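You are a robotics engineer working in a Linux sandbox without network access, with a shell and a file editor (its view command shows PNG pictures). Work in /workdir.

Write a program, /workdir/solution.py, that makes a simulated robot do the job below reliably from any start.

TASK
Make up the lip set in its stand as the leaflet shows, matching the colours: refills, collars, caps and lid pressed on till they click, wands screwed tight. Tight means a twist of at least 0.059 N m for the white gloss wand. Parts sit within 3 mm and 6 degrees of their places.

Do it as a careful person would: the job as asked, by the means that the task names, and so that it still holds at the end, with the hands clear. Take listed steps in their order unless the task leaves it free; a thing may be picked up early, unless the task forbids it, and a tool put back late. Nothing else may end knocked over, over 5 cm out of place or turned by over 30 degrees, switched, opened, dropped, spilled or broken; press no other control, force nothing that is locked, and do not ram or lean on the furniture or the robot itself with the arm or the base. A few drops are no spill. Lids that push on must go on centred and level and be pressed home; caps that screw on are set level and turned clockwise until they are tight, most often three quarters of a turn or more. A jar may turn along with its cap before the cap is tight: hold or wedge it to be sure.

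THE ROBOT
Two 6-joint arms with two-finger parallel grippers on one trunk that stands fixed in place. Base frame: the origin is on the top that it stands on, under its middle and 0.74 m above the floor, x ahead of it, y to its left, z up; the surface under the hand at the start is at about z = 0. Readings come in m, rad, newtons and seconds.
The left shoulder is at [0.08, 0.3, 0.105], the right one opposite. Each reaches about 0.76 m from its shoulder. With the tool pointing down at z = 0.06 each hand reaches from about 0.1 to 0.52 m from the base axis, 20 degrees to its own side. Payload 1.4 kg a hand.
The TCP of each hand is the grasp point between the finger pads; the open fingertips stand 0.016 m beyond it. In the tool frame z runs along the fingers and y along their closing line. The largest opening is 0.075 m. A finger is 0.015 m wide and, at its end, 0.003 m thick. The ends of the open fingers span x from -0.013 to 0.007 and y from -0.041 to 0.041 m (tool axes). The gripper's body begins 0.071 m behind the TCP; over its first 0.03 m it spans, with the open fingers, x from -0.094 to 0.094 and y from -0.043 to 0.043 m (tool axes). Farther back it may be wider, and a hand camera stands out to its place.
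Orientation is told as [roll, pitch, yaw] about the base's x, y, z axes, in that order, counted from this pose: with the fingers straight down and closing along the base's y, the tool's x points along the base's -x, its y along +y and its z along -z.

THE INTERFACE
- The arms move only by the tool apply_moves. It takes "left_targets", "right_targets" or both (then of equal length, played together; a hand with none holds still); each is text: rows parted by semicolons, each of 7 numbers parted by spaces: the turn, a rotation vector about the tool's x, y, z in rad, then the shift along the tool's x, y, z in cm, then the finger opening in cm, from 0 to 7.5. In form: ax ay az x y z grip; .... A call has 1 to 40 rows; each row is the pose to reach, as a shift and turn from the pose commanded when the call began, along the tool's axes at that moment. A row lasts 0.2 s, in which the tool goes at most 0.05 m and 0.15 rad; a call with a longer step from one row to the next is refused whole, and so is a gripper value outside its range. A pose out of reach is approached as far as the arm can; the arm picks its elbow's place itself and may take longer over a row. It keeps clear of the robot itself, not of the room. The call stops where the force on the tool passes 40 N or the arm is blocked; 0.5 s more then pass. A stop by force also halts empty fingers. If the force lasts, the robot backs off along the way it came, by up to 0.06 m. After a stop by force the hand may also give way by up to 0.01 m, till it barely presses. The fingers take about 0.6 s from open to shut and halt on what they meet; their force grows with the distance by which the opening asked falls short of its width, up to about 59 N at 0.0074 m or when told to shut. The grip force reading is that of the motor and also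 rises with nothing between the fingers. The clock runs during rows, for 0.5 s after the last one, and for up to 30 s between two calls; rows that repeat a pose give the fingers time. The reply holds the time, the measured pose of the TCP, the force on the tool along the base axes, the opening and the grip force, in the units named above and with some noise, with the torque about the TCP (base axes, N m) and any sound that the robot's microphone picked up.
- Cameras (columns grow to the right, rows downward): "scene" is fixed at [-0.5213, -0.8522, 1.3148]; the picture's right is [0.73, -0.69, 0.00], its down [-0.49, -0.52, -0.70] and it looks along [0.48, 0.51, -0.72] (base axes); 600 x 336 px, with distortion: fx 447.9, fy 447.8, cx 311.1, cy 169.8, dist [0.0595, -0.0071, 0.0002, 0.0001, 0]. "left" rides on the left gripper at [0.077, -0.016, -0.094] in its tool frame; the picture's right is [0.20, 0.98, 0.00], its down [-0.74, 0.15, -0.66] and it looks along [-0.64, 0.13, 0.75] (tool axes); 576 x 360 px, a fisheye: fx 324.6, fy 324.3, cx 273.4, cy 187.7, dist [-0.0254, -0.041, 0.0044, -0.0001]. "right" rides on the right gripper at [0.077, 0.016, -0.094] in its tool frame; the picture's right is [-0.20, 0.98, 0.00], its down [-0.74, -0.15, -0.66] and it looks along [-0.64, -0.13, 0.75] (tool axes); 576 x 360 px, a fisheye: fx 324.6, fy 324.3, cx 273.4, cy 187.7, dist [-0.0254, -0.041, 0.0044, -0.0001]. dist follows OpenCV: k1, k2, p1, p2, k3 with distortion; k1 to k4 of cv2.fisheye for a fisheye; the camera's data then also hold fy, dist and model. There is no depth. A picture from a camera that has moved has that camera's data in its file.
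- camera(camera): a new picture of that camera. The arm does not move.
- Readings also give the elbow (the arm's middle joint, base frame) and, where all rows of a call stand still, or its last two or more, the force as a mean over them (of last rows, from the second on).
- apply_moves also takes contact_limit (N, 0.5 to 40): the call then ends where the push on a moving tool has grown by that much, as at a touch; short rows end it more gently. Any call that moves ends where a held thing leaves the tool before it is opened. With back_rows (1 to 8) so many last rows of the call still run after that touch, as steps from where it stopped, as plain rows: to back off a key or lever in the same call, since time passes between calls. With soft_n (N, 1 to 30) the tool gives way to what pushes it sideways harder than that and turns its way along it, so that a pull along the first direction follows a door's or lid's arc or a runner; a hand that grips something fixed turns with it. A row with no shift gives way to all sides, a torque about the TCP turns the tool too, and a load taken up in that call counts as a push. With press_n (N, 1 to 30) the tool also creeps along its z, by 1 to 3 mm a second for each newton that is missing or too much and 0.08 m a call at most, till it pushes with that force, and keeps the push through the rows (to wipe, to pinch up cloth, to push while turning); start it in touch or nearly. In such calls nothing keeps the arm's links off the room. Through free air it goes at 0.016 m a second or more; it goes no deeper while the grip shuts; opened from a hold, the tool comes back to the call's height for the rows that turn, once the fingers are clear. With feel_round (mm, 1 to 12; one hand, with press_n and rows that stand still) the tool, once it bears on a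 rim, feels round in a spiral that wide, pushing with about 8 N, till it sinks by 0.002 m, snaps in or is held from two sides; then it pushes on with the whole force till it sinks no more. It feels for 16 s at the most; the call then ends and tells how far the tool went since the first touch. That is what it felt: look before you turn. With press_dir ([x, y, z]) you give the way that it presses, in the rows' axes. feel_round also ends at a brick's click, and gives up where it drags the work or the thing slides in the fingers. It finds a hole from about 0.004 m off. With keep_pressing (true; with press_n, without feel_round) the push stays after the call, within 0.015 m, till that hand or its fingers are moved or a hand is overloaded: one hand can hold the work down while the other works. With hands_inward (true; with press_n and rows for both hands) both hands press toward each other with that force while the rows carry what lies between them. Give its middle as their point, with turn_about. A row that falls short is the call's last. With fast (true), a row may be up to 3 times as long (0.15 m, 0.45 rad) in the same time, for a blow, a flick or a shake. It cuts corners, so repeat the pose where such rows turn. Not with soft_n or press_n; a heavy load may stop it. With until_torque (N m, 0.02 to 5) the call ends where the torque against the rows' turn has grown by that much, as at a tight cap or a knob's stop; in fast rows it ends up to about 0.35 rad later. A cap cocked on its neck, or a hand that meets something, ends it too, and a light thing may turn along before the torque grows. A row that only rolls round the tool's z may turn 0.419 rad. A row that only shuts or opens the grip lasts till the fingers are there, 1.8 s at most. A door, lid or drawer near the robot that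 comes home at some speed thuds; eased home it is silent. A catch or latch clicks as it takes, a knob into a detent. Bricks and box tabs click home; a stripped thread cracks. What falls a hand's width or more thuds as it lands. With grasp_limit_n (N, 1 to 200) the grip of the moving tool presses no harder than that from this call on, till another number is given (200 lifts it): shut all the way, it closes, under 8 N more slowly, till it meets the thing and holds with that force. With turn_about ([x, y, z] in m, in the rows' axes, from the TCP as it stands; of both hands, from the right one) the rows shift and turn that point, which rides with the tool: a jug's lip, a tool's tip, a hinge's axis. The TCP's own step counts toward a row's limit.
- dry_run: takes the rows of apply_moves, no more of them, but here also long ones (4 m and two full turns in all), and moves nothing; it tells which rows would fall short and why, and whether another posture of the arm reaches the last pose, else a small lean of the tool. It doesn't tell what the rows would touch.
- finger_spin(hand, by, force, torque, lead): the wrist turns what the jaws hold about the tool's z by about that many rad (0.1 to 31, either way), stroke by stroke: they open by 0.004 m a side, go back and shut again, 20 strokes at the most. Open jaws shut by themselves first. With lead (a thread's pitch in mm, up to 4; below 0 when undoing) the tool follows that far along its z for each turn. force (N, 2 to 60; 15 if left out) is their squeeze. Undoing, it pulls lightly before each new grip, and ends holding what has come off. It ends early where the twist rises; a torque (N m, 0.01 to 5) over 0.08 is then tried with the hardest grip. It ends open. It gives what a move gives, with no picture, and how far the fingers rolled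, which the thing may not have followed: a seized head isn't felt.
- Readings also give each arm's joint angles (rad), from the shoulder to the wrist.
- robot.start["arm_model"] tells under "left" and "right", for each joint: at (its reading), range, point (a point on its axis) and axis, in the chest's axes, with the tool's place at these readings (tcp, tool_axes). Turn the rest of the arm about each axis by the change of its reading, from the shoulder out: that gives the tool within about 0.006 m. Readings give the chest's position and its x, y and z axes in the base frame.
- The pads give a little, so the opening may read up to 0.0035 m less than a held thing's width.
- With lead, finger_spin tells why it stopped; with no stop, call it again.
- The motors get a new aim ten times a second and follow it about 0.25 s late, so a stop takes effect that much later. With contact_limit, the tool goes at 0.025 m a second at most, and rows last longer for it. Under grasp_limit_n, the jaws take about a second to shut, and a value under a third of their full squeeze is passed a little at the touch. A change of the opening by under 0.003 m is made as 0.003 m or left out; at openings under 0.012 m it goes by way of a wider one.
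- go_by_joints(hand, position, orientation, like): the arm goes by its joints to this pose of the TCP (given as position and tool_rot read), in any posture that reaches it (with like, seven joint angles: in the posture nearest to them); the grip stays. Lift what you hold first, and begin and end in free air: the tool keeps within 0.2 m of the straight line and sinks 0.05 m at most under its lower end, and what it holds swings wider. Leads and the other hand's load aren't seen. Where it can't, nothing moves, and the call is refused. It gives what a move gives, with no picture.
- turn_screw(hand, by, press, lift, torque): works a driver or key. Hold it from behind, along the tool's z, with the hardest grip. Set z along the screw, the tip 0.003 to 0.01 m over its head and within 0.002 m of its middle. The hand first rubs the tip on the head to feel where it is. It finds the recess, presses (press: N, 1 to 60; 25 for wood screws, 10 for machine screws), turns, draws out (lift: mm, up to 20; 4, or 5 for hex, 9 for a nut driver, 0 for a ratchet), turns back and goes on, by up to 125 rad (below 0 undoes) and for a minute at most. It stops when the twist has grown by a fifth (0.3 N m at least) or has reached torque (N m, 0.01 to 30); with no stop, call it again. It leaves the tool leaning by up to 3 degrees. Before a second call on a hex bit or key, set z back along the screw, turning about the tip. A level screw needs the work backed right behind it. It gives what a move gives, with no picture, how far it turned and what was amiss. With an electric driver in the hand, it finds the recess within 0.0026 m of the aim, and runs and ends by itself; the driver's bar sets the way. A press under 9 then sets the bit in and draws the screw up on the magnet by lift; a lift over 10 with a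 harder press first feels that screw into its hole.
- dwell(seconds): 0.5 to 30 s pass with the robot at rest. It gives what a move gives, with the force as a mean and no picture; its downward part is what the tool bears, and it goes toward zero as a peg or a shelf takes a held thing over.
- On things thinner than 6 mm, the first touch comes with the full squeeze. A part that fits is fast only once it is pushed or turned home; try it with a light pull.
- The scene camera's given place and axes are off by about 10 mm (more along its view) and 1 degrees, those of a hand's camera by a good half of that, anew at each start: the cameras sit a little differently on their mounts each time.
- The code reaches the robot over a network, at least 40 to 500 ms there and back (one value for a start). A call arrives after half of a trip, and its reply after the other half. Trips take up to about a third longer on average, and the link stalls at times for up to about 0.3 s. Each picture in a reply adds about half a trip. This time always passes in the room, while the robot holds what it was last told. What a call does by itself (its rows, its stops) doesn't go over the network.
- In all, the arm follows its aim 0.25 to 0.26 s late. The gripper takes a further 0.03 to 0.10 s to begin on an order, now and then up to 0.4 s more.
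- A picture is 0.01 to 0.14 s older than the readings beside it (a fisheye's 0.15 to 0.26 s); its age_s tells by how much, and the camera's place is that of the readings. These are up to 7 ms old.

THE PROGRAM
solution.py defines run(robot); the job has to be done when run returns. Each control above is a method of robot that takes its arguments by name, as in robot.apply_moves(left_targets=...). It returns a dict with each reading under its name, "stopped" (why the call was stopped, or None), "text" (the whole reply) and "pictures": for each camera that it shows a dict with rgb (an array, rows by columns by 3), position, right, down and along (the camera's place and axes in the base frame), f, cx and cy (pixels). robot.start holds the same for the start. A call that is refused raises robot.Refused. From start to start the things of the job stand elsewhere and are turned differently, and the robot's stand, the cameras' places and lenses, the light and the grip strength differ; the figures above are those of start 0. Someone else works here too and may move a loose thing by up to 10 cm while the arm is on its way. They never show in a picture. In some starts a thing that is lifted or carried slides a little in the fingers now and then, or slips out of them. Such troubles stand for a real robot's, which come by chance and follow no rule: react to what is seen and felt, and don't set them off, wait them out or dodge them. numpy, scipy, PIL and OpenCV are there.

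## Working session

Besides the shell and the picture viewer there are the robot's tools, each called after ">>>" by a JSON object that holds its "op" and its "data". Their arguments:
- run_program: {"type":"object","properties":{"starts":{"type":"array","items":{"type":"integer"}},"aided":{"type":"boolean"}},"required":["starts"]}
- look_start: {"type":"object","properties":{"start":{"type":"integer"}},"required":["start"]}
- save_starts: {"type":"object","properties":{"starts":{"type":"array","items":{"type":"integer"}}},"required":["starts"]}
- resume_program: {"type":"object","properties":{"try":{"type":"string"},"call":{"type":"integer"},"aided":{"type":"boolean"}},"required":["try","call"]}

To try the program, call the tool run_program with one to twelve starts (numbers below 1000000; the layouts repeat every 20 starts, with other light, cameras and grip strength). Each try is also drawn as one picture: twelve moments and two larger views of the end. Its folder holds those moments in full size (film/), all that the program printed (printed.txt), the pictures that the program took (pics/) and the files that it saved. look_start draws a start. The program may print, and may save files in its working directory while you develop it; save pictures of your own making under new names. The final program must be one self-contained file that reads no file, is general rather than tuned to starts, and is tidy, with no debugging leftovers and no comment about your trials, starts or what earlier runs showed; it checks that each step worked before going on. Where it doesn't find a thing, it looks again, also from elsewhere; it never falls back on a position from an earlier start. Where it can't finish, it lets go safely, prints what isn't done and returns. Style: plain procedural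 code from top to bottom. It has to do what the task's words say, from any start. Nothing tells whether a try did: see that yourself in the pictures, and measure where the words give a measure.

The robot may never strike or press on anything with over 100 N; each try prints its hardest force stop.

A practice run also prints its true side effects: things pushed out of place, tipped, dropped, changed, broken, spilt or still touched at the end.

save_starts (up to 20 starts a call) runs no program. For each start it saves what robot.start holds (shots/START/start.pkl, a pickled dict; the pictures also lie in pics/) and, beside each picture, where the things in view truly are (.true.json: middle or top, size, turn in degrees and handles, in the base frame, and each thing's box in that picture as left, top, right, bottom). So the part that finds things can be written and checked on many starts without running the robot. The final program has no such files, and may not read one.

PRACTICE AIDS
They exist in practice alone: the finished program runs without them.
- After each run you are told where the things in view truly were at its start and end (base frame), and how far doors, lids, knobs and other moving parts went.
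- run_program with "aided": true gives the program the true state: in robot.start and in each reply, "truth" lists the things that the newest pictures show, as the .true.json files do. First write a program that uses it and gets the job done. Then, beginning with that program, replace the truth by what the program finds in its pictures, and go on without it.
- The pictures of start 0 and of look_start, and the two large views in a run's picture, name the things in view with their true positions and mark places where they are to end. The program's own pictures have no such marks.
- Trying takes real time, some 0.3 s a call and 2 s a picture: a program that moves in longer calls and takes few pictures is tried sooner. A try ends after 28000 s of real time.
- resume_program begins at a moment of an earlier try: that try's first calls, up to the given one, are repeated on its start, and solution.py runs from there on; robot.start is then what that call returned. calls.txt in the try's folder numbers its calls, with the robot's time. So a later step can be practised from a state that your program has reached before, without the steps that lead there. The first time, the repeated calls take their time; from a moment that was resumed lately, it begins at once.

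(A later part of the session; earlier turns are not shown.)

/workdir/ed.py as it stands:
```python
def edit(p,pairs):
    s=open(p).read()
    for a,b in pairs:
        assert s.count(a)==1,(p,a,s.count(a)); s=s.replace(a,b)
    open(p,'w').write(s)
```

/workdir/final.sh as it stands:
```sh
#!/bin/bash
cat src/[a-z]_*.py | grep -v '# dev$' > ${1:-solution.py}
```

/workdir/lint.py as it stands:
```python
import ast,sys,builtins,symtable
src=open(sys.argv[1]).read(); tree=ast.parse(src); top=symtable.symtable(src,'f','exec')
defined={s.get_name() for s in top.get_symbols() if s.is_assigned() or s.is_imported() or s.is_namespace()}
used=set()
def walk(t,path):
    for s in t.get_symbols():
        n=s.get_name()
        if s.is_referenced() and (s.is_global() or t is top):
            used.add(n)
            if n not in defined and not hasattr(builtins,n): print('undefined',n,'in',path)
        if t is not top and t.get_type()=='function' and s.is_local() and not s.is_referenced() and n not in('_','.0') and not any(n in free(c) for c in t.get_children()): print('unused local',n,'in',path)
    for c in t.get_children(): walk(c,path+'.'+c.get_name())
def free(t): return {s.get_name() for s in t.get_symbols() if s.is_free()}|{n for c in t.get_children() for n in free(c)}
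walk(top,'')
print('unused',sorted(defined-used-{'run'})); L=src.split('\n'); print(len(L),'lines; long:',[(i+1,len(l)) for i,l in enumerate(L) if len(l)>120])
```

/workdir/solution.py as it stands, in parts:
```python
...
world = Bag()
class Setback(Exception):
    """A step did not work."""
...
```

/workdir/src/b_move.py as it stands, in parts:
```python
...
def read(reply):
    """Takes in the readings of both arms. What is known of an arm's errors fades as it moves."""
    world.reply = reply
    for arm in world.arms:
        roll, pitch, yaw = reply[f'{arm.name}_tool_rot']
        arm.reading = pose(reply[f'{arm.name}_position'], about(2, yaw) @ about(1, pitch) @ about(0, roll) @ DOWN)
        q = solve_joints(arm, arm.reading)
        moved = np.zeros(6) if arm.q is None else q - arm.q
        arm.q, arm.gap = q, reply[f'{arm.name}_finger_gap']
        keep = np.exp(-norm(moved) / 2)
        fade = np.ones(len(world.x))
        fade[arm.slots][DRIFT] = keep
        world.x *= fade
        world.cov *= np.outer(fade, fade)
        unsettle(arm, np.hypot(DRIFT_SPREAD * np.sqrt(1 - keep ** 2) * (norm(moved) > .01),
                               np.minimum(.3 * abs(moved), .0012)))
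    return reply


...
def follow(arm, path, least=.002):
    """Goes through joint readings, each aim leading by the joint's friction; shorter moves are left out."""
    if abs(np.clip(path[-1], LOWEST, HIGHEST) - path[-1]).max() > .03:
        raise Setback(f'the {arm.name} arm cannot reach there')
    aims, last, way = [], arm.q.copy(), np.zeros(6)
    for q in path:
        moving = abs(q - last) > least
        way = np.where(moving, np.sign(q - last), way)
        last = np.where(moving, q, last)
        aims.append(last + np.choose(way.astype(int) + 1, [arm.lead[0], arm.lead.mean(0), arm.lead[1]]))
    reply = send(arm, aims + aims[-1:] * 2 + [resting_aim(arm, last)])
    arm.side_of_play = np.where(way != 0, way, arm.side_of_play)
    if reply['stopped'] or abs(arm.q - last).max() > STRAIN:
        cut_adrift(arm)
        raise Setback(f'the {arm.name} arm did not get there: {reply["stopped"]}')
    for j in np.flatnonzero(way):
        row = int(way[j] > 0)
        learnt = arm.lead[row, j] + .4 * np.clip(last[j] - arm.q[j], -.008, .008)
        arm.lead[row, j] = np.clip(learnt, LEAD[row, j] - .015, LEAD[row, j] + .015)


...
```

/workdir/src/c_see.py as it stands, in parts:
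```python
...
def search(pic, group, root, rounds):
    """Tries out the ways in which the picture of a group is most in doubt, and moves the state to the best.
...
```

```bash
cd /workdir; sed -n 239,470p runs/039_start135/log.txt | cut -c1-210
```

```text
[311 530s] ==== white wand orange tube right tilt 36.00 cost 6.57 spot None
[313 532s]       look right share 0.88  missing [] held  cpu 0.13
[316 536s]       look right share 0.88  missing [] held  cpu 0.10
[316 536s] pick h 27.40 miss [ 0.07  0.51 -2.58  0.92 -0.17  0.  ] sup 0.96
[318 538s]       look right share 0.76  missing [] held  cpu 0.09
[318 538s] pick h 3.00 miss [ 2.29  0.44  1.15  0.7  -0.01 -0.92] sup 0.80
[321 543s] closed gap 16.90 force 28.90
[322 546s] checkpoint 322
[324 550s]       look right share 0.91  missing [] held 0.81 cpu 0.12
[326 552s]       look right share 0.94  missing [] held 0.84 cpu 0.12
[326 552s] over [ 3.05 15.68 -3.49 -1.56  0.5   6.65] in hand [ 5.77 39.24 -0.04 -3.3   0.33  0.01] sup 0.84 0.89
[335 564s]       look right share 0.88  missing [] held 0.78 cpu 0.11
[336 566s]   hover [-1.5  -2.34 -0.99  0.55 -0.19 10.38] sup 0.78 0.95 ERR [-2.71 -0.39  1.33] tilt 2
[337 570s]    slid [-1.67 16.72 -1.1  -0.32 -0.87  0.63] [-3.1, -1.6, 2.1]
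[338 572s]    righted [ -1.14 -11.46  -0.59   1.33  -0.86   1.55] [0.5, 2.0, 1.1]
[339 572s]       look right share 0.92  missing [] held 0.82 cpu 0.14
[339 572s]    seen [ -1.72 -14.02  -1.64  -1.03  -0.04   2.62] 0.82 0.79 ERR [-2.67 -1.28  2.55] tilt 3
[341 574s]       look right share 0.90  missing [] held 0.80 cpu 0.11
[343 576s]       look right share 0.92  missing [] held 0.82 cpu 0.11
[345 580s]   hover [-3.4   0.1  -2.3  -0.77  0.13  8.28] sup 0.82 0.98 ERR [-3.79 -1.05  4.23] tilt 2
[346 584s]    slid [-5.85  7.07 -2.1   1.13 -0.    2.71] [-9.5, -6.9, -1.0]
[347 586s]    righted [ 0.11 -8.07 -1.56  2.72  0.5   4.05] [2.6, 3.5, 3.3]
[348 586s]       look right share 0.91  missing [] held 0.81 cpu 0.12
[348 586s]    seen [ 0.14  4.51 -2.09 -2.04  0.23  3.83] 0.81 0.83 ERR [-4.29 -1.54  3.73] tilt 2
[350 588s]       look right share 0.95  missing [] held 0.87 cpu 0.11
[352 590s]       look right share 0.94  missing [] held 0.84 cpu 0.11
[355 596s]   hover [-6.81  2.7   2.06 -0.44 -1.41  4.44] sup 0.84 0.87 ERR [-4.3  -0.76  4.38] tilt 2
[356 600s]    slid [-8.68 21.67  0.81 -1.66 -1.77 -4.98] [0.2, 0.7, 3.1]
[357 603s]    righted [ -2.02 -10.77   2.67   1.37  -1.61  -4.94] [2.6, 3.0, 2.2]
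[358 603s]       look right share 0.93  missing [] held 0.91 cpu 0.14
[358 603s]    seen [-0.95 -3.24  0.52 -0.19 -4.45 -6.16] 0.91 0.95 ERR [-3.67 -1.83  2.75] tilt 3
[358 603s] ENTERED white wand 2
[359 604s]    sink F 1.50 short 42.58 F [9.2, 6.7, 4.7] None  gap 16.80 28.00
[360 605s]    sink F 3 short 41.10 F [1.9, 0.8, 5.1] None  gap 16.80 28.40
[361 606s]    sink F 3 short 41.34 F [2.8, 1.6, 6.4] None  gap 16.80 27.90
[362 607s]    eased 42.40 [-1.6, -0.4, 0.0] hardest 3.00
[363 607s]       look right share 0.92  missing [] held 0.91 cpu 0.13
[363 607s]   pressed 42.28 0.91 ERR [-4.14 -1.01  3.23] tilt 3
[363 607s] SETBACK the white wand is stuck on its way
[363 607s] checkpoint 363
[364 610s] checkpoint 364
[366 612s]       look right share 0.94  missing [] held 0.84 cpu 0.10
[368 614s]       look right share 0.88  missing [] held 0.78 cpu 0.12
[368 614s] over [ 2.43 14.89 -1.12  1.36  0.95  8.54] in hand [-2.31  1.41 -0.03  0.29 -0.11 -0.14] sup 0.78 0.61
[374 622s]       look right share 0.93  missing [] held 0.83 cpu 0.11
[374 622s]   hover [ 0.38 -2.94 -4.92  0.56  0.25  7.81] sup 0.83 0.93 ERR [-3.1   0.06  2.72] tilt 2
[375 626s]    slid [ 0.33  6.13 -2.96  1.31  0.81  1.61] [-2.3, -2.7, 3.4]
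[376 628s]    righted [  2.34 -12.1   -3.39   2.67   0.41   2.97] [-2.9, -1.9, -1.5]
[377 628s]       look right share 0.94  missing [] held 0.89 cpu 0.13
[377 628s]    seen [  2.43 -19.79  -8.85   0.19   0.39   3.77] 0.89 0.87 ERR [-3.37 -1.28  3.65] tilt 3
[379 630s]       look right share 0.88  missing [] held 0.78 cpu 0.13
[381 632s]       look right share 0.91  missing [] held 0.81 cpu 0.12
[383 636s]   hover [ 1.01  0.69  0.59 -0.19  0.63  7.62] sup 0.81 0.92 ERR [-3.11 -1.43  3.55] tilt 2
[384 640s]    slid [-0.87 23.73  2.35  1.33  0.06 -6.65] [-4.0, -2.7, 0.5]
[385 642s]    righted [  1.96 -10.94   2.55   4.38   0.43  -5.89] [3.0, 3.1, 2.2]
[386 642s]       look right share 0.93  missing [] held 0.83 cpu 0.14
[386 642s]    seen [ 2.65 -9.72  0.99  0.85  1.47 -5.85] 0.83 0.92 ERR [-4.37 -2.12  4.05] tilt 3
[386 642s] ENTERED white wand 1
[387 644s]    sink F 1.50 short 42.91 F [8.4, 7.8, 5.2] None  gap 16.80 28.40
[388 645s]    sink F 3 short 41.55 F [1.6, 2.2, 5.8] None  gap 16.80 27.80
[389 646s]    sink F 3 short 40.83 F [1.0, 0.8, 8.4] None  gap 16.80 28.60
[390 647s]    eased 42.81 [-2.6, -1.4, -1.7] hardest 3.00
[391 647s]       look right share 0.92  missing [] held 0.91 cpu 0.14
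[391 647s]   pressed 42.95 0.91 ERR [-4.55 -2.46  3.9 ] tilt 4
[391 647s] SETBACK the white wand is stuck on its way
[391 647s] checkpoint 391
[392 650s] checkpoint 392
[394 652s]       look right share 0.95  missing [] held 0.85 cpu 0.12
[396 654s]       look right share 0.87  missing [] held 0.77 cpu 0.12
[396 654s] over [-7.84  2.41 -0.74  4.9  -2.34  5.02] in hand [-1.02 -3.31  0.02  0.04 -0.07  0.1 ] sup 0.77 0.81
[401 660s]       look right share 0.92  missing [] held 0.82 cpu 0.11
[401 660s]   hover [ 2.5   2.61 -0.76  0.5   0.08  6.83] sup 0.82 0.91 ERR [-3.34 -0.19  3.73] tilt 2
[402 665s]    slid [ 0.84 26.66 -2.12 -0.13 -1.05 -6.2 ] [-2.9, -1.5, 2.9]
[403 667s]    righted [  2.11 -14.04  -1.21   3.21  -1.19  -5.83] [-0.8, -1.0, -1.1]
[404 667s]       look right share 0.93  missing [] held 0.88 cpu 0.15
[404 667s]    seen [ 6.17 -9.7  -6.73  0.75 -1.18 -5.88] 0.88 0.89 ERR [-4.91 -1.34  4.02] tilt 3
[404 667s] ENTERED white wand 0
[405 668s]    sink F 1.50 short 42.97 F [8.6, 6.8, 5.7] None  gap 16.80 28.40
[406 670s]    sink F 3 short 41.56 F [2.3, 2.9, 7.0] None  gap 16.80 28.70
[407 670s]    sink F 3 short 42.26 F [5.6, 5.0, 6.8] None  gap 16.80 28.50
[408 672s]    eased 43.04 [-1.6, -1.6, -0.8] hardest 3.00
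[409 672s]       look right share 0.93  missing [] held 0.86 cpu 0.14
[409 672s]   pressed 42.98 0.86 ERR [-4.82 -2.69  3.94] tilt 4
[409 672s] SETBACK the white wand is stuck on its way
[409 672s] checkpoint 409
[410 675s] checkpoint 410
[412 676s]       look right share 0.92  missing [] held 0.82 cpu 0.11
[414 679s]       look right share 0.88  missing [] held 0.82 cpu 0.12
[414 679s] over [-5.26 -5.24  6.61  3.13 -1.33  3.5 ] in hand [  0.43 -21.63   0.27   1.32   0.02   0.3 ] sup 0.82 0.49
[418 683s]       look right share 0.92  missing [] held 0.82 cpu 0.11
[421 689s]   hover [ 4.25 10.65  3.43 -2.32  0.19  6.89] sup 0.82 0.85 ERR [-2.76 -0.73  4.78] tilt 1
[422 693s]    slid [ 2.51 41.75  4.01 -4.55 -0.09 -7.52] [-1.6, -1.7, 1.1]
[423 695s]    righted [  3.64  28.82   1.26  -9.71  -0.75 -19.97] [0.4, -0.8, -1.7]
[424 695s]       look right share 0.80  missing [] held 0.92 cpu 0.18
[424 695s]    seen [ 10.45  48.66  -0.53  -7.65   0.75 -22.43] 0.92 0.61 ERR [-3.09 -1.04  3.46] tilt 1
[424 695s] ENTERED white wand 0
[425 697s]    sink F 1.50 short 10.57 F [10.1, 6.7, 2.6] None  gap 16.80 28.20
[426 698s]    sink F 1.50 short 2.53 F [8.8, 6.6, 4.3] None  gap 16.80 28.10
[427 699s]    sink F 1.50 short 2.19 F [6.8, 5.3, 5.8] None  gap 16.80 29.10
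[428 700s]    sink F 3 short 0.58 F [-0.3, -1.2, 7.0] None  gap 16.90 28.70
[429 701s]    sink F 3 short 0.42 F [-1.2, -0.8, 7.8] None  gap 16.90 28.60
[430 702s]    eased 1.87 [0.5, -0.3, 0.8] hardest 3.00
[431 702s]       look right share 0.81  missing [] held 0.86 cpu 0.20
[431 702s]   pressed 0.78 0.86 ERR [-2.64 -0.89  0.73] tilt 2
[435 707s]       look right share 0.85  missing [] held  cpu 0.14
[435 707s] left wand [ -2.97  -2.22 937.21  -0.03   0.01  -1.  ] 0.86 ERR [ 0.6   0.57 -1.07] tilt 0
[435 707s] checkpoint 435
[436 709s] stroke plan left 2.94 24.00 0.00
[439 721s]       look left share 0.81  missing [] held  cpu 0.15
[439 721s] pick h 27.40 miss [-10.17 -25.09  -3.25  -6.05  -0.89  -1.4 ] sup 0.91
[442 724s]       look left share 0.78  missing [] held  cpu 0.13
[442 724s] pick h 3.00 miss [-0.77  5.11 -1.04  0.8  -0.07 -0.37] sup 0.92
[447 730s]       look left share 0.76  missing [] held  cpu 0.13
[452 741s]   stroke [0.08 0.08] lag [-1.19  4.06 -3.18 -3.68 -7.39 26.27] short -0.81 0.87 ERR [0.34 0.38 0.13] tilt 1
[456 748s]       look left share 0.81  missing [] held  cpu 0.19
[462 759s]   stroke [0.1  0.12] lag [  0.02  10.35 -17.55   5.48   2.12  25.73] short -1.73 0.86 ERR [ 0.21  0.31 -0.78] tilt 1
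[466 766s]       look left share 0.82  missing [] held  cpu 0.20
[472 778s]   stroke [0.08 0.05] lag [ 0.27 -1.43 10.17 -8.48 -9.78 15.29] short -2.36 0.91 ERR [ 1.03  1.24 -0.41] tilt 1
[476 784s]       look left share 0.85  missing [] held  cpu 0.19
[480 793s]   stroke [0.12 0.12] lag [  1.12   9.25 -20.17   9.9   -2.88  25.17] short -2.96 0.94 ERR [-0.07  0.23 -0.01] tilt 1
[484 800s]       look left share 0.84  missing [] held  cpu 0.17
[491 813s]   stroke [0.11 0.1 ] lag [ 1.37  2.89  1.92 -5.24 -3.95 27.47] short -3.71 0.98 ERR [-0.03  1.31 -0.77] tilt 1
[495 820s]       look left share 0.85  missing [] held  cpu 0.15
[502 833s]   stroke [0.07 0.11] lag [  0.61   5.83 -13.12   5.67 -15.81  15.01] short -4.16 0.96 ERR [-0.16  1.27 -0.21] tilt 0
[506 840s]       look left share 0.85  missing [] held  cpu 0.19
[510 848s]   stroke [0.09 0.11] lag [ 3.58  0.95  1.18 -9.3  -8.37 24.66] short -4.66 0.90 ERR [-0.22  0.25 -0.72] tilt 1
[514 855s]       look left share 0.86  missing [] held  cpu 0.16
[519 865s]   stroke [0.33 0.27] lag [  1.95   0.21  -1.51 -13.08 -11.52  41.15] short -4.88 0.92 ERR [-0.37  0.19  0.07] tilt 0
[522 870s] tight 8 0.10 0.27
[522 870s] checkpoint 522
[523 871s] ==== white wand brown tube right tilt 32.00 cost 4.10 spot None
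[526 880s]       look right share 0.95  missing [] held  cpu 0.08
[529 884s]       look right share 0.95  missing [] held  cpu 0.07
[529 884s] pick h 27.40 miss [-1.8  -8.13  0.26 -1.38  0.34 -2.03] sup 0.95
[534 891s]       look right share 0.86  missing [] held  cpu 0.07
[534 891s] pick h 3.00 miss [-0.89 -0.06 -0.36 -0.54  0.28 -0.76] sup 0.84
[536 894s] closed gap 16.90 force 24.70
[537 897s] checkpoint 537
[539 901s]       look right share 0.92  missing [] held 0.86 cpu 0.16
[541 903s]       look right share 0.94  missing [] held 0.95 cpu 0.14
[541 903s] over [-3.8  -9.89 -6.6   0.07 -1.32  8.6 ] in hand [  1.05 -14.71   0.14   0.2    0.06   0.69] sup 0.95 0.95
[545 908s]       look right share 0.92  missing [] held 0.93 cpu 0.15
[548 914s]   hover [ 0.83 -2.03 -2.75 -0.13 -0.86  7.34] sup 0.93 0.98 ERR [ -9.18 -51.29  61.28] tilt 0
[549 918s]    slid [-1.   33.06 -4.02 -1.34 -0.95 -8.28] [-2.9, -2.6, -1.4]
[550 920s]    righted [  0.21  21.46  -3.21  -3.93  -1.25 -19.75] [2.9, 3.2, 0.0]
[551 920s]       look right share 0.89  missing [] held 0.94 cpu 0.18
[551 920s]    seen [  0.36  20.67  -2.31  -0.68  -0.11 -19.51] 0.94 0.87 ERR [-12.98 -52.6   35.41] tilt 0
[551 920s] ENTERED white wand 0
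[552 922s]    sink F 1.50 short 16.06 F [9.4, 6.6, 3.2] None  gap 16.80 28.70
[553 923s]    sink F 1.50 short 5.88 F [8.8, 6.4, 3.5] None  gap 16.80 28.30
[554 924s]    sink F 1.50 short 5.69 F [8.2, 5.5, 5.0] None  gap 16.80 29.00
[555 925s]    sink F 3 short 4.24 F [1.3, 1.7, 7.6] None  gap 16.80 28.80
[556 926s]    sink F 3 short 4.46 F [-0.6, -0.2, 5.6] None  gap 16.80 29.00
[557 927s]    sink F 3 short 5.36 F [7.7, 4.2, 5.8] None  gap 16.80 29.00
[558 928s]    sink F 3 short 4.72 F [-8.5, -3.7, 0.0] None  gap 16.80 28.80
[559 929s]    sink F 3 short 5.30 F [7.6, 3.2, 7.4] None  gap 16.80 28.50
[560 930s]    sink F 3 short 5.31 F [7.8, 6.1, 5.4] None  gap 16.80 28.40
[561 931s]    sink F 3 short 4.83 F [-6.5, -6.5, 0.4] None  gap 16.80 29.10
[562 932s]    sink F 3 short 5.53 F [6.8, 6.4, 5.8] None  gap 16.80 28.90
[563 933s]    sink F 3 short 4.61 F [-8.0, -4.9, 1.4] None  gap 16.80 28.40
[564 934s]    sink F 3 short 5.63 F [6.8, 4.7, 4.5] None  gap 16.80 29.10
[565 935s]    eased 5.97 [-0.6, 0.3, 0.0] hardest 3.00
[566 935s]       look right share 0.85  missing [] held 0.95 cpu 0.19
[566 935s]   pressed 6.38 0.95 ERR [-13.04 -52.81  11.32] tilt 0
[566 935s] SETBACK the white wand is stuck on its way
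[566 935s] checkpoint 566
[567 939s] checkpoint 567
[569 941s]       look right share 0.95  missing [] held 0.87 cpu 0.13
[571 943s]       look right share 0.90  missing [] held 0.90 cpu 0.15
[571 943s] over [ 3.54 44.5  -4.42 -4.68 -0.31  7.79] in hand [ 1.71 66.47 -0.13 -3.7   0.16  0.18] sup 0.90 0.90
[579 954s]       look right share 0.91  missing [] held 0.86 cpu 0.14
[581 958s]   hover [ 4.24 -1.24 -3.7   0.18 -0.52  6.13] sup 0.86 0.96 ERR [-10.61 -51.44  60.08] tilt 0
[582 962s]    slid [ 0.9   5.74 -3.97  1.28 -0.63  1.9 ] [-6.3, -3.6, 2.2]
[583 964s]    righted [  4.43 -10.55  -1.27   2.02  -0.74   2.74] [-0.7, -1.1, 0.4]
[584 964s]       look right share 0.92  missing [] held 0.91 cpu 0.15
[584 964s]    seen [  5.85 -10.02   2.88   1.15  -0.06   1.35] 0.91 0.90 ERR [ -8.01 -48.45  55.26] tilt 0
[586 966s]       look right share 0.94  missing [] held 0.89 cpu 0.15
[588 968s]       look right share 0.93  missing [] held 0.84 cpu 0.14
[591 974s]   hover [ 2.23 -1.26  2.6  -0.14  0.79  6.44] sup 0.84 0.96 ERR [-11.25 -49.83  60.38] tilt 0
[592 978s]    slid [ 1.1  29.81  3.8  -1.15  0.89 -8.2 ] [0.8, 0.8, 3.1]
[593 980s]    righted [  0.76  17.07   3.66  -5.57   1.25 -15.1 ] [2.4, 1.9, 0.3]
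[594 980s]       look right share 0.88  missing [] held 0.95 cpu 0.16
[594 980s]    seen [  2.07  16.73   1.52  -6.     0.26 -15.07] 0.95 0.78 ERR [-15.66 -52.87  38.86] tilt 0
[594 980s] ENTERED white wand 1
[595 981s]    sink F 1.50 short 22.40 F [4.2, 3.2, 3.0] None  gap 16.80 28.90
[596 982s]    sink F 1.50 short 14.13 F [6.2, 4.2, 2.3] None  gap 16.80 29.40
[597 983s]    sink F 1.50 short 6.58 F [5.8, 4.1, 3.2] None  gap 16.80 28.70
[598 984s]    sink F 1.50 short 5.57 F [6.1, 3.6, 7.9] None  gap 16.80 28.50
[599 986s]    sink F 1.50 short 5.20 F [2.6, 2.1, 8.3] None  gap 16.80 27.80
[600 986s]    sink F 3 short 4.70 F [2.9, 1.5, 9.3] None  gap 16.80 28.70
[601 988s]    sink F 3 short 5.87 F [7.6, 4.4, 5.1] None  gap 16.80 28.80
[602 989s]    sink F 3 short 5.08 F [-8.3, -4.1, 1.3] None  gap 16.80 28.40
[603 990s]    sink F 3 short 4.84 F [4.4, 2.2, 9.6] None  gap 16.80 29.00
[604 991s]    sink F 3 short 5.68 F [6.3, 5.1, 5.7] None  gap 16.80 28.80
[605 992s]    sink F 3 short 5.19 F [-8.4, -7.5, 3.1] None  gap 16.80 28.60
[606 993s]    sink F 3 short 5.86 F [6.5, 5.6, 5.4] None  gap 16.80 28.30
[607 994s]    sink F 3 short 5.30 F [-8.5, -6.1, 3.0] None  gap 16.80 29.00
[608 995s]    sink F 3 short 5.89 F [6.8, 3.5, 4.6] None  gap 16.80 28.80
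[609 996s]    eased 6.24 [-2.2, -2.1, -0.8] hardest 3.00
[610 996s]       look right share 0.86  missing [] held 0.86 cpu 0.24
[610 996s]   pressed 6.26 0.86 ERR [-14.82 -53.25  11.21] tilt 0
[610 996s] SETBACK the white wand is stuck on its way
[610 996s] checkpoint 610
[611 1000s] checkpoint 611
[613 1002s]       look right share 0.91  missing [] held 0.83 cpu 0.14
[615 1004s]       look right share 0.94  missing [] held 0.89 cpu 0.12
[615 1004s] over [ 3.26  4.01 -1.36  0.52 -0.89 10.6 ] in hand [ 0.85 -3.96 -0.09  0.33  0.13  0.01] sup 0.89 0.92
[617 1006s]       look right share 0.93  missing [] held 0.88 cpu 0.12
[618 1008s]   hover [ 5.88 -0.09  0.4   0.26 -0.1   5.88] sup 0.88 1.00 ERR [ -9.95 -50.04  59.81] tilt 0
[619 1012s]    slid [ 4.87 35.    1.47 -2.85 -0.14 -9.18] [-1.9, -1.2, 1.7]
[620 1014s]    righted [  2.03  13.27  -0.31  -5.25  -0.68 -14.71] [1.9, 1.4, 0.8]
[621 1014s]       look right share 0.88  missing [] held 0.92 cpu 0.17
[621 1014s]    seen [  3.51  18.7   -4.57  -5.9    0.61 -14.33] 0.92 0.75 ERR [-14.07 -54.48  39.61] tilt 0
[621 1014s] ENTERED white wand 0
[622 1016s]    sink F 1.50 short 25.20 F [9.4, 4.5, 3.0] None  gap 16.80 28.40
[623 1017s]    sink F 1.50 short 16.01 F [7.9, 4.6, 2.9] None  gap 16.80 29.10
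[624 1018s]    sink F 1.50 short 7.29 F [8.3, 3.9, 2.7] None  gap 16.80 28.60
[625 1019s]    sink F 1.50 short 6.15 F [7.0, 4.7, 4.3] None  gap 16.80 28.40
[626 1020s]    sink F 1.50 short 5.03 F [-0.5, -1.8, 5.0] None  gap 16.80 28.50
[627 1021s]    sink F 1.50 short 4.81 F [0.3, 0.8, 8.4] None  gap 16.80 28.70
[628 1022s]    sink F 3 short 4.49 F [0.4, -0.4, 8.4] None  gap 16.80 28.50
[629 1023s]    sink F 3 short 5.54 F [7.4, 2.9, 6.4] None  gap 16.80 29.20
[630 1024s]    sink F 3 short 4.57 F [-7.7, -4.0, 1.9] None  gap 16.80 28.60
[631 1025s]    sink F 3 short 1.12 F [6.7, 3.0, 6.3] None  gap 16.80 28.60
[632 1026s]    sink F 3 short 0.08 F [0.2, 1.5, 9.8] None  gap 16.80 28.20
[633 1027s]    sink F 3 short 0.28 F [1.7, 0.3, 7.6] None  gap 16.80 28.80
[634 1028s]    eased 1.31 [-1.1, -2.1, 0.3] hardest 3.00
[635 1028s]       look right share 0.85  missing [] held 0.92 cpu 0.23
[635 1028s]   pressed 1.44 0.92 ERR [-12.6  -51.88   6.38] tilt 0
[639 1034s]       look right share 0.87  missing [] held  cpu 0.18
[639 1034s] left wand [  -2.47   -5.2  -821.56    0.      0.01   -0.69] 0.66 ERR [ -9.49 -50.41   4.24] tilt 0
[639 1034s] checkpoint 639
```

```bash
cd /workdir; ls runs | wc -l; cat runs/0[23]*/printed.txt | grep -v "^\[" | sed -E 's/^[a-z ]+(pocket)?: //; s/(orange|brown|teal|red|pink|purple|green|gold|white) //g' | sort | uniq -c | sort -rn | head -40; grep -l "has left the fingers" runs/*/printed.txt
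```

```text
148
     71 The lip set is made up.
     34 the stand is not where it was
     18 the wand is stuck on its way
     13 the left arm cannot reach there
     12 the lid does not come down
     11 the pot is not where it was
     11 the collar did not click
      9 the collar is not where it was
      8 the tube would not go in
      8 the fingers missed the wand
      8 done
      7 True
      6 the cap did not click
      5 the collar does not come down
      4 the case is not where it was
      3 the right arm was stopped: out of reach
      3 the fingers missed the collar
      3 Setback('giving up')
      3 ('lid', 'green'): the lid has turned in the fingers
      2 the wand is not where it was
      2 the wand does not get tight
      2 the wand cannot be fitted as it is held
      2 the tube cannot be fitted as it is held
      2 the cap is not where it was
      2 the cap cannot be fitted as it is held
      2 Refused('row 1 steps farther than a row can; nothing moved')
      1 the wand does not come down
      1 the tube is stuck on its way
      1 the right arm was stopped: stopped in row 9 (right hand): the force on the tool passed its limit at 40 N (the readings are from after the stop); the commanded pose is now the measuone
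      1 the right arm cannot reach there
      1 the refill cannot be fitted as it is held
      1 the pot is stuck on its way
      1 the lid did not click
      1 the fingers missed the tube
      1 the case would not go in
      1 the case is stuck on its way
      1 row 24, 25, 26, 27, 28, 29, 30, 31, 32, 33, 34, 35, 36, 37, 38, 39 (row 24: the arm would meet the robot's body; short by 0.003 m and 0.0 rad; no clear posture reaches the last pose from here; it does with the tool turned by [0.332, 0.401, 0.0] rad about the base axes)
      1 not found: pot
      1 Setback('not found: wand')
      1 Setback('not found: case')
```

```bash
cd /workdir; grep -n -B12 -A10 "SETBACK" runs/039_start107/log.txt | cut -c1-200; echo ======; grep -n -B12 -A10 "SETBACK" runs/039_start108/log.txt | cut -c1-200
```

```text
402-[647 1019s]    sink F 3 short -0.53 F [2.9, 1.1, 6.8] None  gap 21.00 30.60
403-[648 1020s]    eased 0.17 [-3.0, -1.2, -1.0] hardest 3.00
404-[649 1020s]       look right share 0.80  missing [] held 0.82 cpu 0.16
405-[649 1020s]   pressed 0.41 0.82 ERR [0.38 0.14 0.01] tilt 0
406-[653 1025s]       look right share 0.87  missing [] held  cpu 0.14
407-[653 1025s] left case [  -15.51    10.66 -3141.3     -0.04     0.37     0.77] 0.93 ERR [0.28 0.09 0.37] tilt 0
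408-[653 1025s] checkpoint 653
409-[654 1028s] ==== pink case white stand right tilt 20.00 cost 2.44 spot None
410-[656 1035s]       look right share 0.81  missing [] held  cpu 0.09
411-[659 1039s]       look right share 0.80  missing [] held  cpu 0.12
412-[659 1039s] pick h 30.20 miss [ 0.53 -4.46 -2.61 -0.75  0.77 -1.6 ] sup 0.74
413-[664 1045s]       look right share 0.73  missing [] held  cpu 0.11
414:[664 1045s] SETBACK the green pot is not where it was
415-[664 1045s] checkpoint 664
416-[668 1059s]       look left share 0.90  missing [] held  cpu 0.13
417-[668 1059s] view left [0.29 0.19 0.17] known 20 unsure ['green pot']
418-[670 1062s]       look left share 0.91  missing [] held  cpu 0.17
419-[670 1062s] view left [0.29 0.19 0.17] known 21 unsure ['green pot']
420-[672 1065s]       look left share 0.87  missing [] held  cpu 0.15
421-[672 1065s] view left [0.22 0.27 0.17] known 21 unsure []
422-[672 1065s] ==== pink case white stand right tilt 20.00 cost 2.39 spot None
423-[675 1077s]       look right share 0.80  missing [] held  cpu 0.13
424-[677 1079s]       look right share 0.74  missing ['green pot 0.16'] held  cpu 0.13
425:[677 1079s] SETBACK the green pot is not where it was
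426-[677 1079s] checkpoint 677
427-[681 1094s]       look left share 0.89  missing [] held  cpu 0.15
428-[681 1094s] view left [0.29 0.19 0.17] known 21 unsure ['green pot']
429-[683 1096s]       look left share 0.88  missing [] held  cpu 0.21
430-[683 1096s] view left [0.29 0.19 0.17] known 21 unsure []
431-[683 1096s] ==== pink case white stand right tilt 20.00 cost 2.39 spot None
432-[686 1107s]       look right share 0.85  missing [] held  cpu 0.15
433-[688 1110s]       look right share 0.77  missing [] held  cpu 0.15
434-[688 1110s] pick h 30.20 miss [-4.98  3.99  0.22  2.56  0.36  0.03] sup 0.75
435-[693 1117s]       look right share 0.76  missing [] held  cpu 0.13
======
148-[173 274s]    sink F 6.00 short -1.05 F [3.8, 1.8, 13.0] None  gap 16.80 30.20
149-[174 275s]    sink F 9.00 short -1.64 F [1.4, 1.2, 14.0] None  gap 16.80 31.50
150-[175 276s]    sink F 12.00 short -2.26 F [1.6, 0.7, 17.9] None  gap 16.80 30.60
151-[176 276s]    sink F 15.00 short -2.84 F [2.9, 1.8, 21.0] None  gap 16.50 51.80
152-[177 278s]    sink F 18.00 short -4.18 F [0.0, -0.9, 23.1] None SNAP gap 16.50 51.90
153-[178 280s]    eased -0.98 [-2.6, -1.4, 0.6] hardest 30.00
154-[182 283s]       look right share 0.94  missing [] held  cpu 0.12
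155-[182 283s] left collar [ -0.44   0.54 418.85   0.01   0.05   0.28] 0.81 ERR [0.04 0.09 0.28] tilt 0
156-[182 283s] checkpoint 182
157-[183 286s] ==== gold collar brown tube right tilt 8.00 cost 0.15 spot None
158-[185 290s]       look right share 0.92  missing [] held  cpu 0.09
159-[189 295s]       look right share 0.54  missing ['gold collar 0.03'] held  cpu 0.08
160:[189 295s] SETBACK the gold collar is not where it was
161-[189 295s] checkpoint 189
162-[192 304s]       look right share 0.91  missing [] held  cpu 0.16
163-[192 304s] view right [ 0.26 -0.32  0.17] known 21 unsure []
164-[192 304s] ==== gold collar brown tube right tilt 12.00 cost 0.22 spot None
165-[194 307s]       look right share 0.92  missing [] held  cpu 0.11
166-[196 310s]       look right share 0.85  missing [] held  cpu 0.10
167-[196 310s] pick h 16.90 miss [ -0.43 -11.27 -13.58  -0.86   1.68  -0.82] sup 0.91
168-[198 312s]       look right share 0.81  missing [] held  cpu 0.09
169-[198 312s] pick h 3.00 miss [ 0.51 -0.56  3.58  1.47  0.03  0.45] sup 0.90
170-[200 315s] closed gap 16.80 force 30.30
```

```bash
cd /workdir; cat > t57.py <<'E'
import glob,re,numpy as np
rows=[]
for f in sorted(glob.glob('runs/0[23]*/log.txt')):
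    cur=''
    for l in open(f):
        if '====' in l: cur=' '.join(l.split('====')[1].split()[:2])
        m=re.search(r'in hand \[([^\]]*)\]',l)
        if m:
            v=np.array(m.group(1).split(),float); rows.append((f.split('/')[1],l.split()[0],cur,v))
V=np.array([r[3] for r in rows]); print(len(V), np.percentile(abs(V),[50,90,99],axis=0).round(1))
for r in rows:
    if abs(r[3][5])>3.5 or abs(r[3][3])>6 or abs(r[3][1])>110: print(r)
E
python t57.py; cat moved.py | head -30
```

```text
2055 [[ 2.7  8.   0.5  0.3  0.1  0.3]
 [ 9.5 37.9  4.8  1.2  0.4  1.2]
 [18.2 66.3 12.4  2.8  0.8  2.5]]
('026_start6', '[186', 'gold collar', array([-2.8900e+00,  1.1225e+02,  1.2000e-01,  1.1000e-01,  1.4000e-01,
        1.0900e+00]))
('029_start57', '[416', 'pink case', array([ 6.5400e+00,  1.3562e+02,  1.6700e+00, -2.3900e+00,  6.0000e-02,
       -1.7400e+00]))
('032_start43', '[144', 'gold collar', array([-4.3000e-01, -1.7256e+02, -1.9000e-01,  5.5000e-01, -7.0000e-02,
        5.0000e-02]))
('032_start74', '[43', 'orange tube', array([ 4.87, -1.23, -3.55, -0.51, -0.05, -3.61]))
import pickle,sys,numpy as np
for run in sys.argv[1:]:
    st,C=pickle.load(open(f'runs/{run}/calls.pkl','rb')); last={}
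    for i,(n,k,r) in enumerate(C,1):
        t=r.get('truth'); t=t['things'] if isinstance(t,dict) else t or []
        hands=[np.array(r[a+'_position']) for a in ('left','right') if a+'_position' in r] or hands
        for x in t:
            c=np.array(x['centre']); name=x['name']
            if name.split()[0] in ('gold','white') and 'lid' not in name:
                if c[2]<.04 and all(np.linalg.norm(c-p)>.006 for p in last.setdefault(name,[])): last[name].append(c); (len(last[name])>3 and min(np.linalg.norm(c-h) for h in hands)>.06) and print(run,i,name,c,x['tilt'])
            else:
                if name in last and np.linalg.norm(c-last[name][1])>.004 and max(c[2],last[name][1][2])<.05 and min(np.linalg.norm(c-h) for h in hands)>.06 and last[name][1][2]==c[2]: print(run,last[name][0],'->',i,name,last[name][1],c,x['yaw'],x['tilt'])
                last[name]=(i,c)
```

```bash
cd /workdir; cp -r src old/src_ctx10; python - <<'E'
from ed import edit
edit('src/b_move.py',[("    world.reply = reply\n","    world.reply = reply  # dev\n"),
("""raise Setback(f'the {arm.name} arm did not get there: {reply["stopped"]}')""","""raise Setback(f'the {arm.name} arm did not get there: {reply["stopped"] or "it strayed from its way"}')""")])
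E
./final.sh; python lint.py solution.py; grep -n "world.reply\|note(\|checkpoint\|versus\|truth\|dev" solution.py; awk 'length>120' solution.py; wc solution.py; python -c "import solution"
```

```text
unused local height in .travel
unused local x in .corners
unused local y in .corners
unused local half_x in .corners
unused local half_y in .corners
unused local z in .corners
unused local spacing in .outline
unused local gap in .gripper_solids
unused local filled in .edges_of
unused local uv in .take_picture
unused local scale in .take_picture
unused local across in .take_picture
unused local margin in .in_sight
unused local own in .in_sight
unused local k in .search.genexpr
unused local blockers in .visible_group
unused local kind in .things_of
unused local around in .surroundings
unused local points in .pose_cost
unused local tilt in .best_yaws
unused local stand in .free_spots
unused local mouth in .plan
unused local parent in .parts_on
unused local colour in .parts_on
unused local best in .stand_guesses
unused local on in .colour_points
unused local beside in .colour_points
unused local radius in .colour_points
unused local z in .colour_points
unused local radius in .colour_match
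unused local kind in .sort_colours
unused local tones in .discover
unused local foot in .discover
unused local middle in .note_homes
unused local spot in .watch
unused local caught in .slip_in
unused ['fixed_edges', 'solids']
1804 lines; long: []
 1803 10777 81876 solution.py
```

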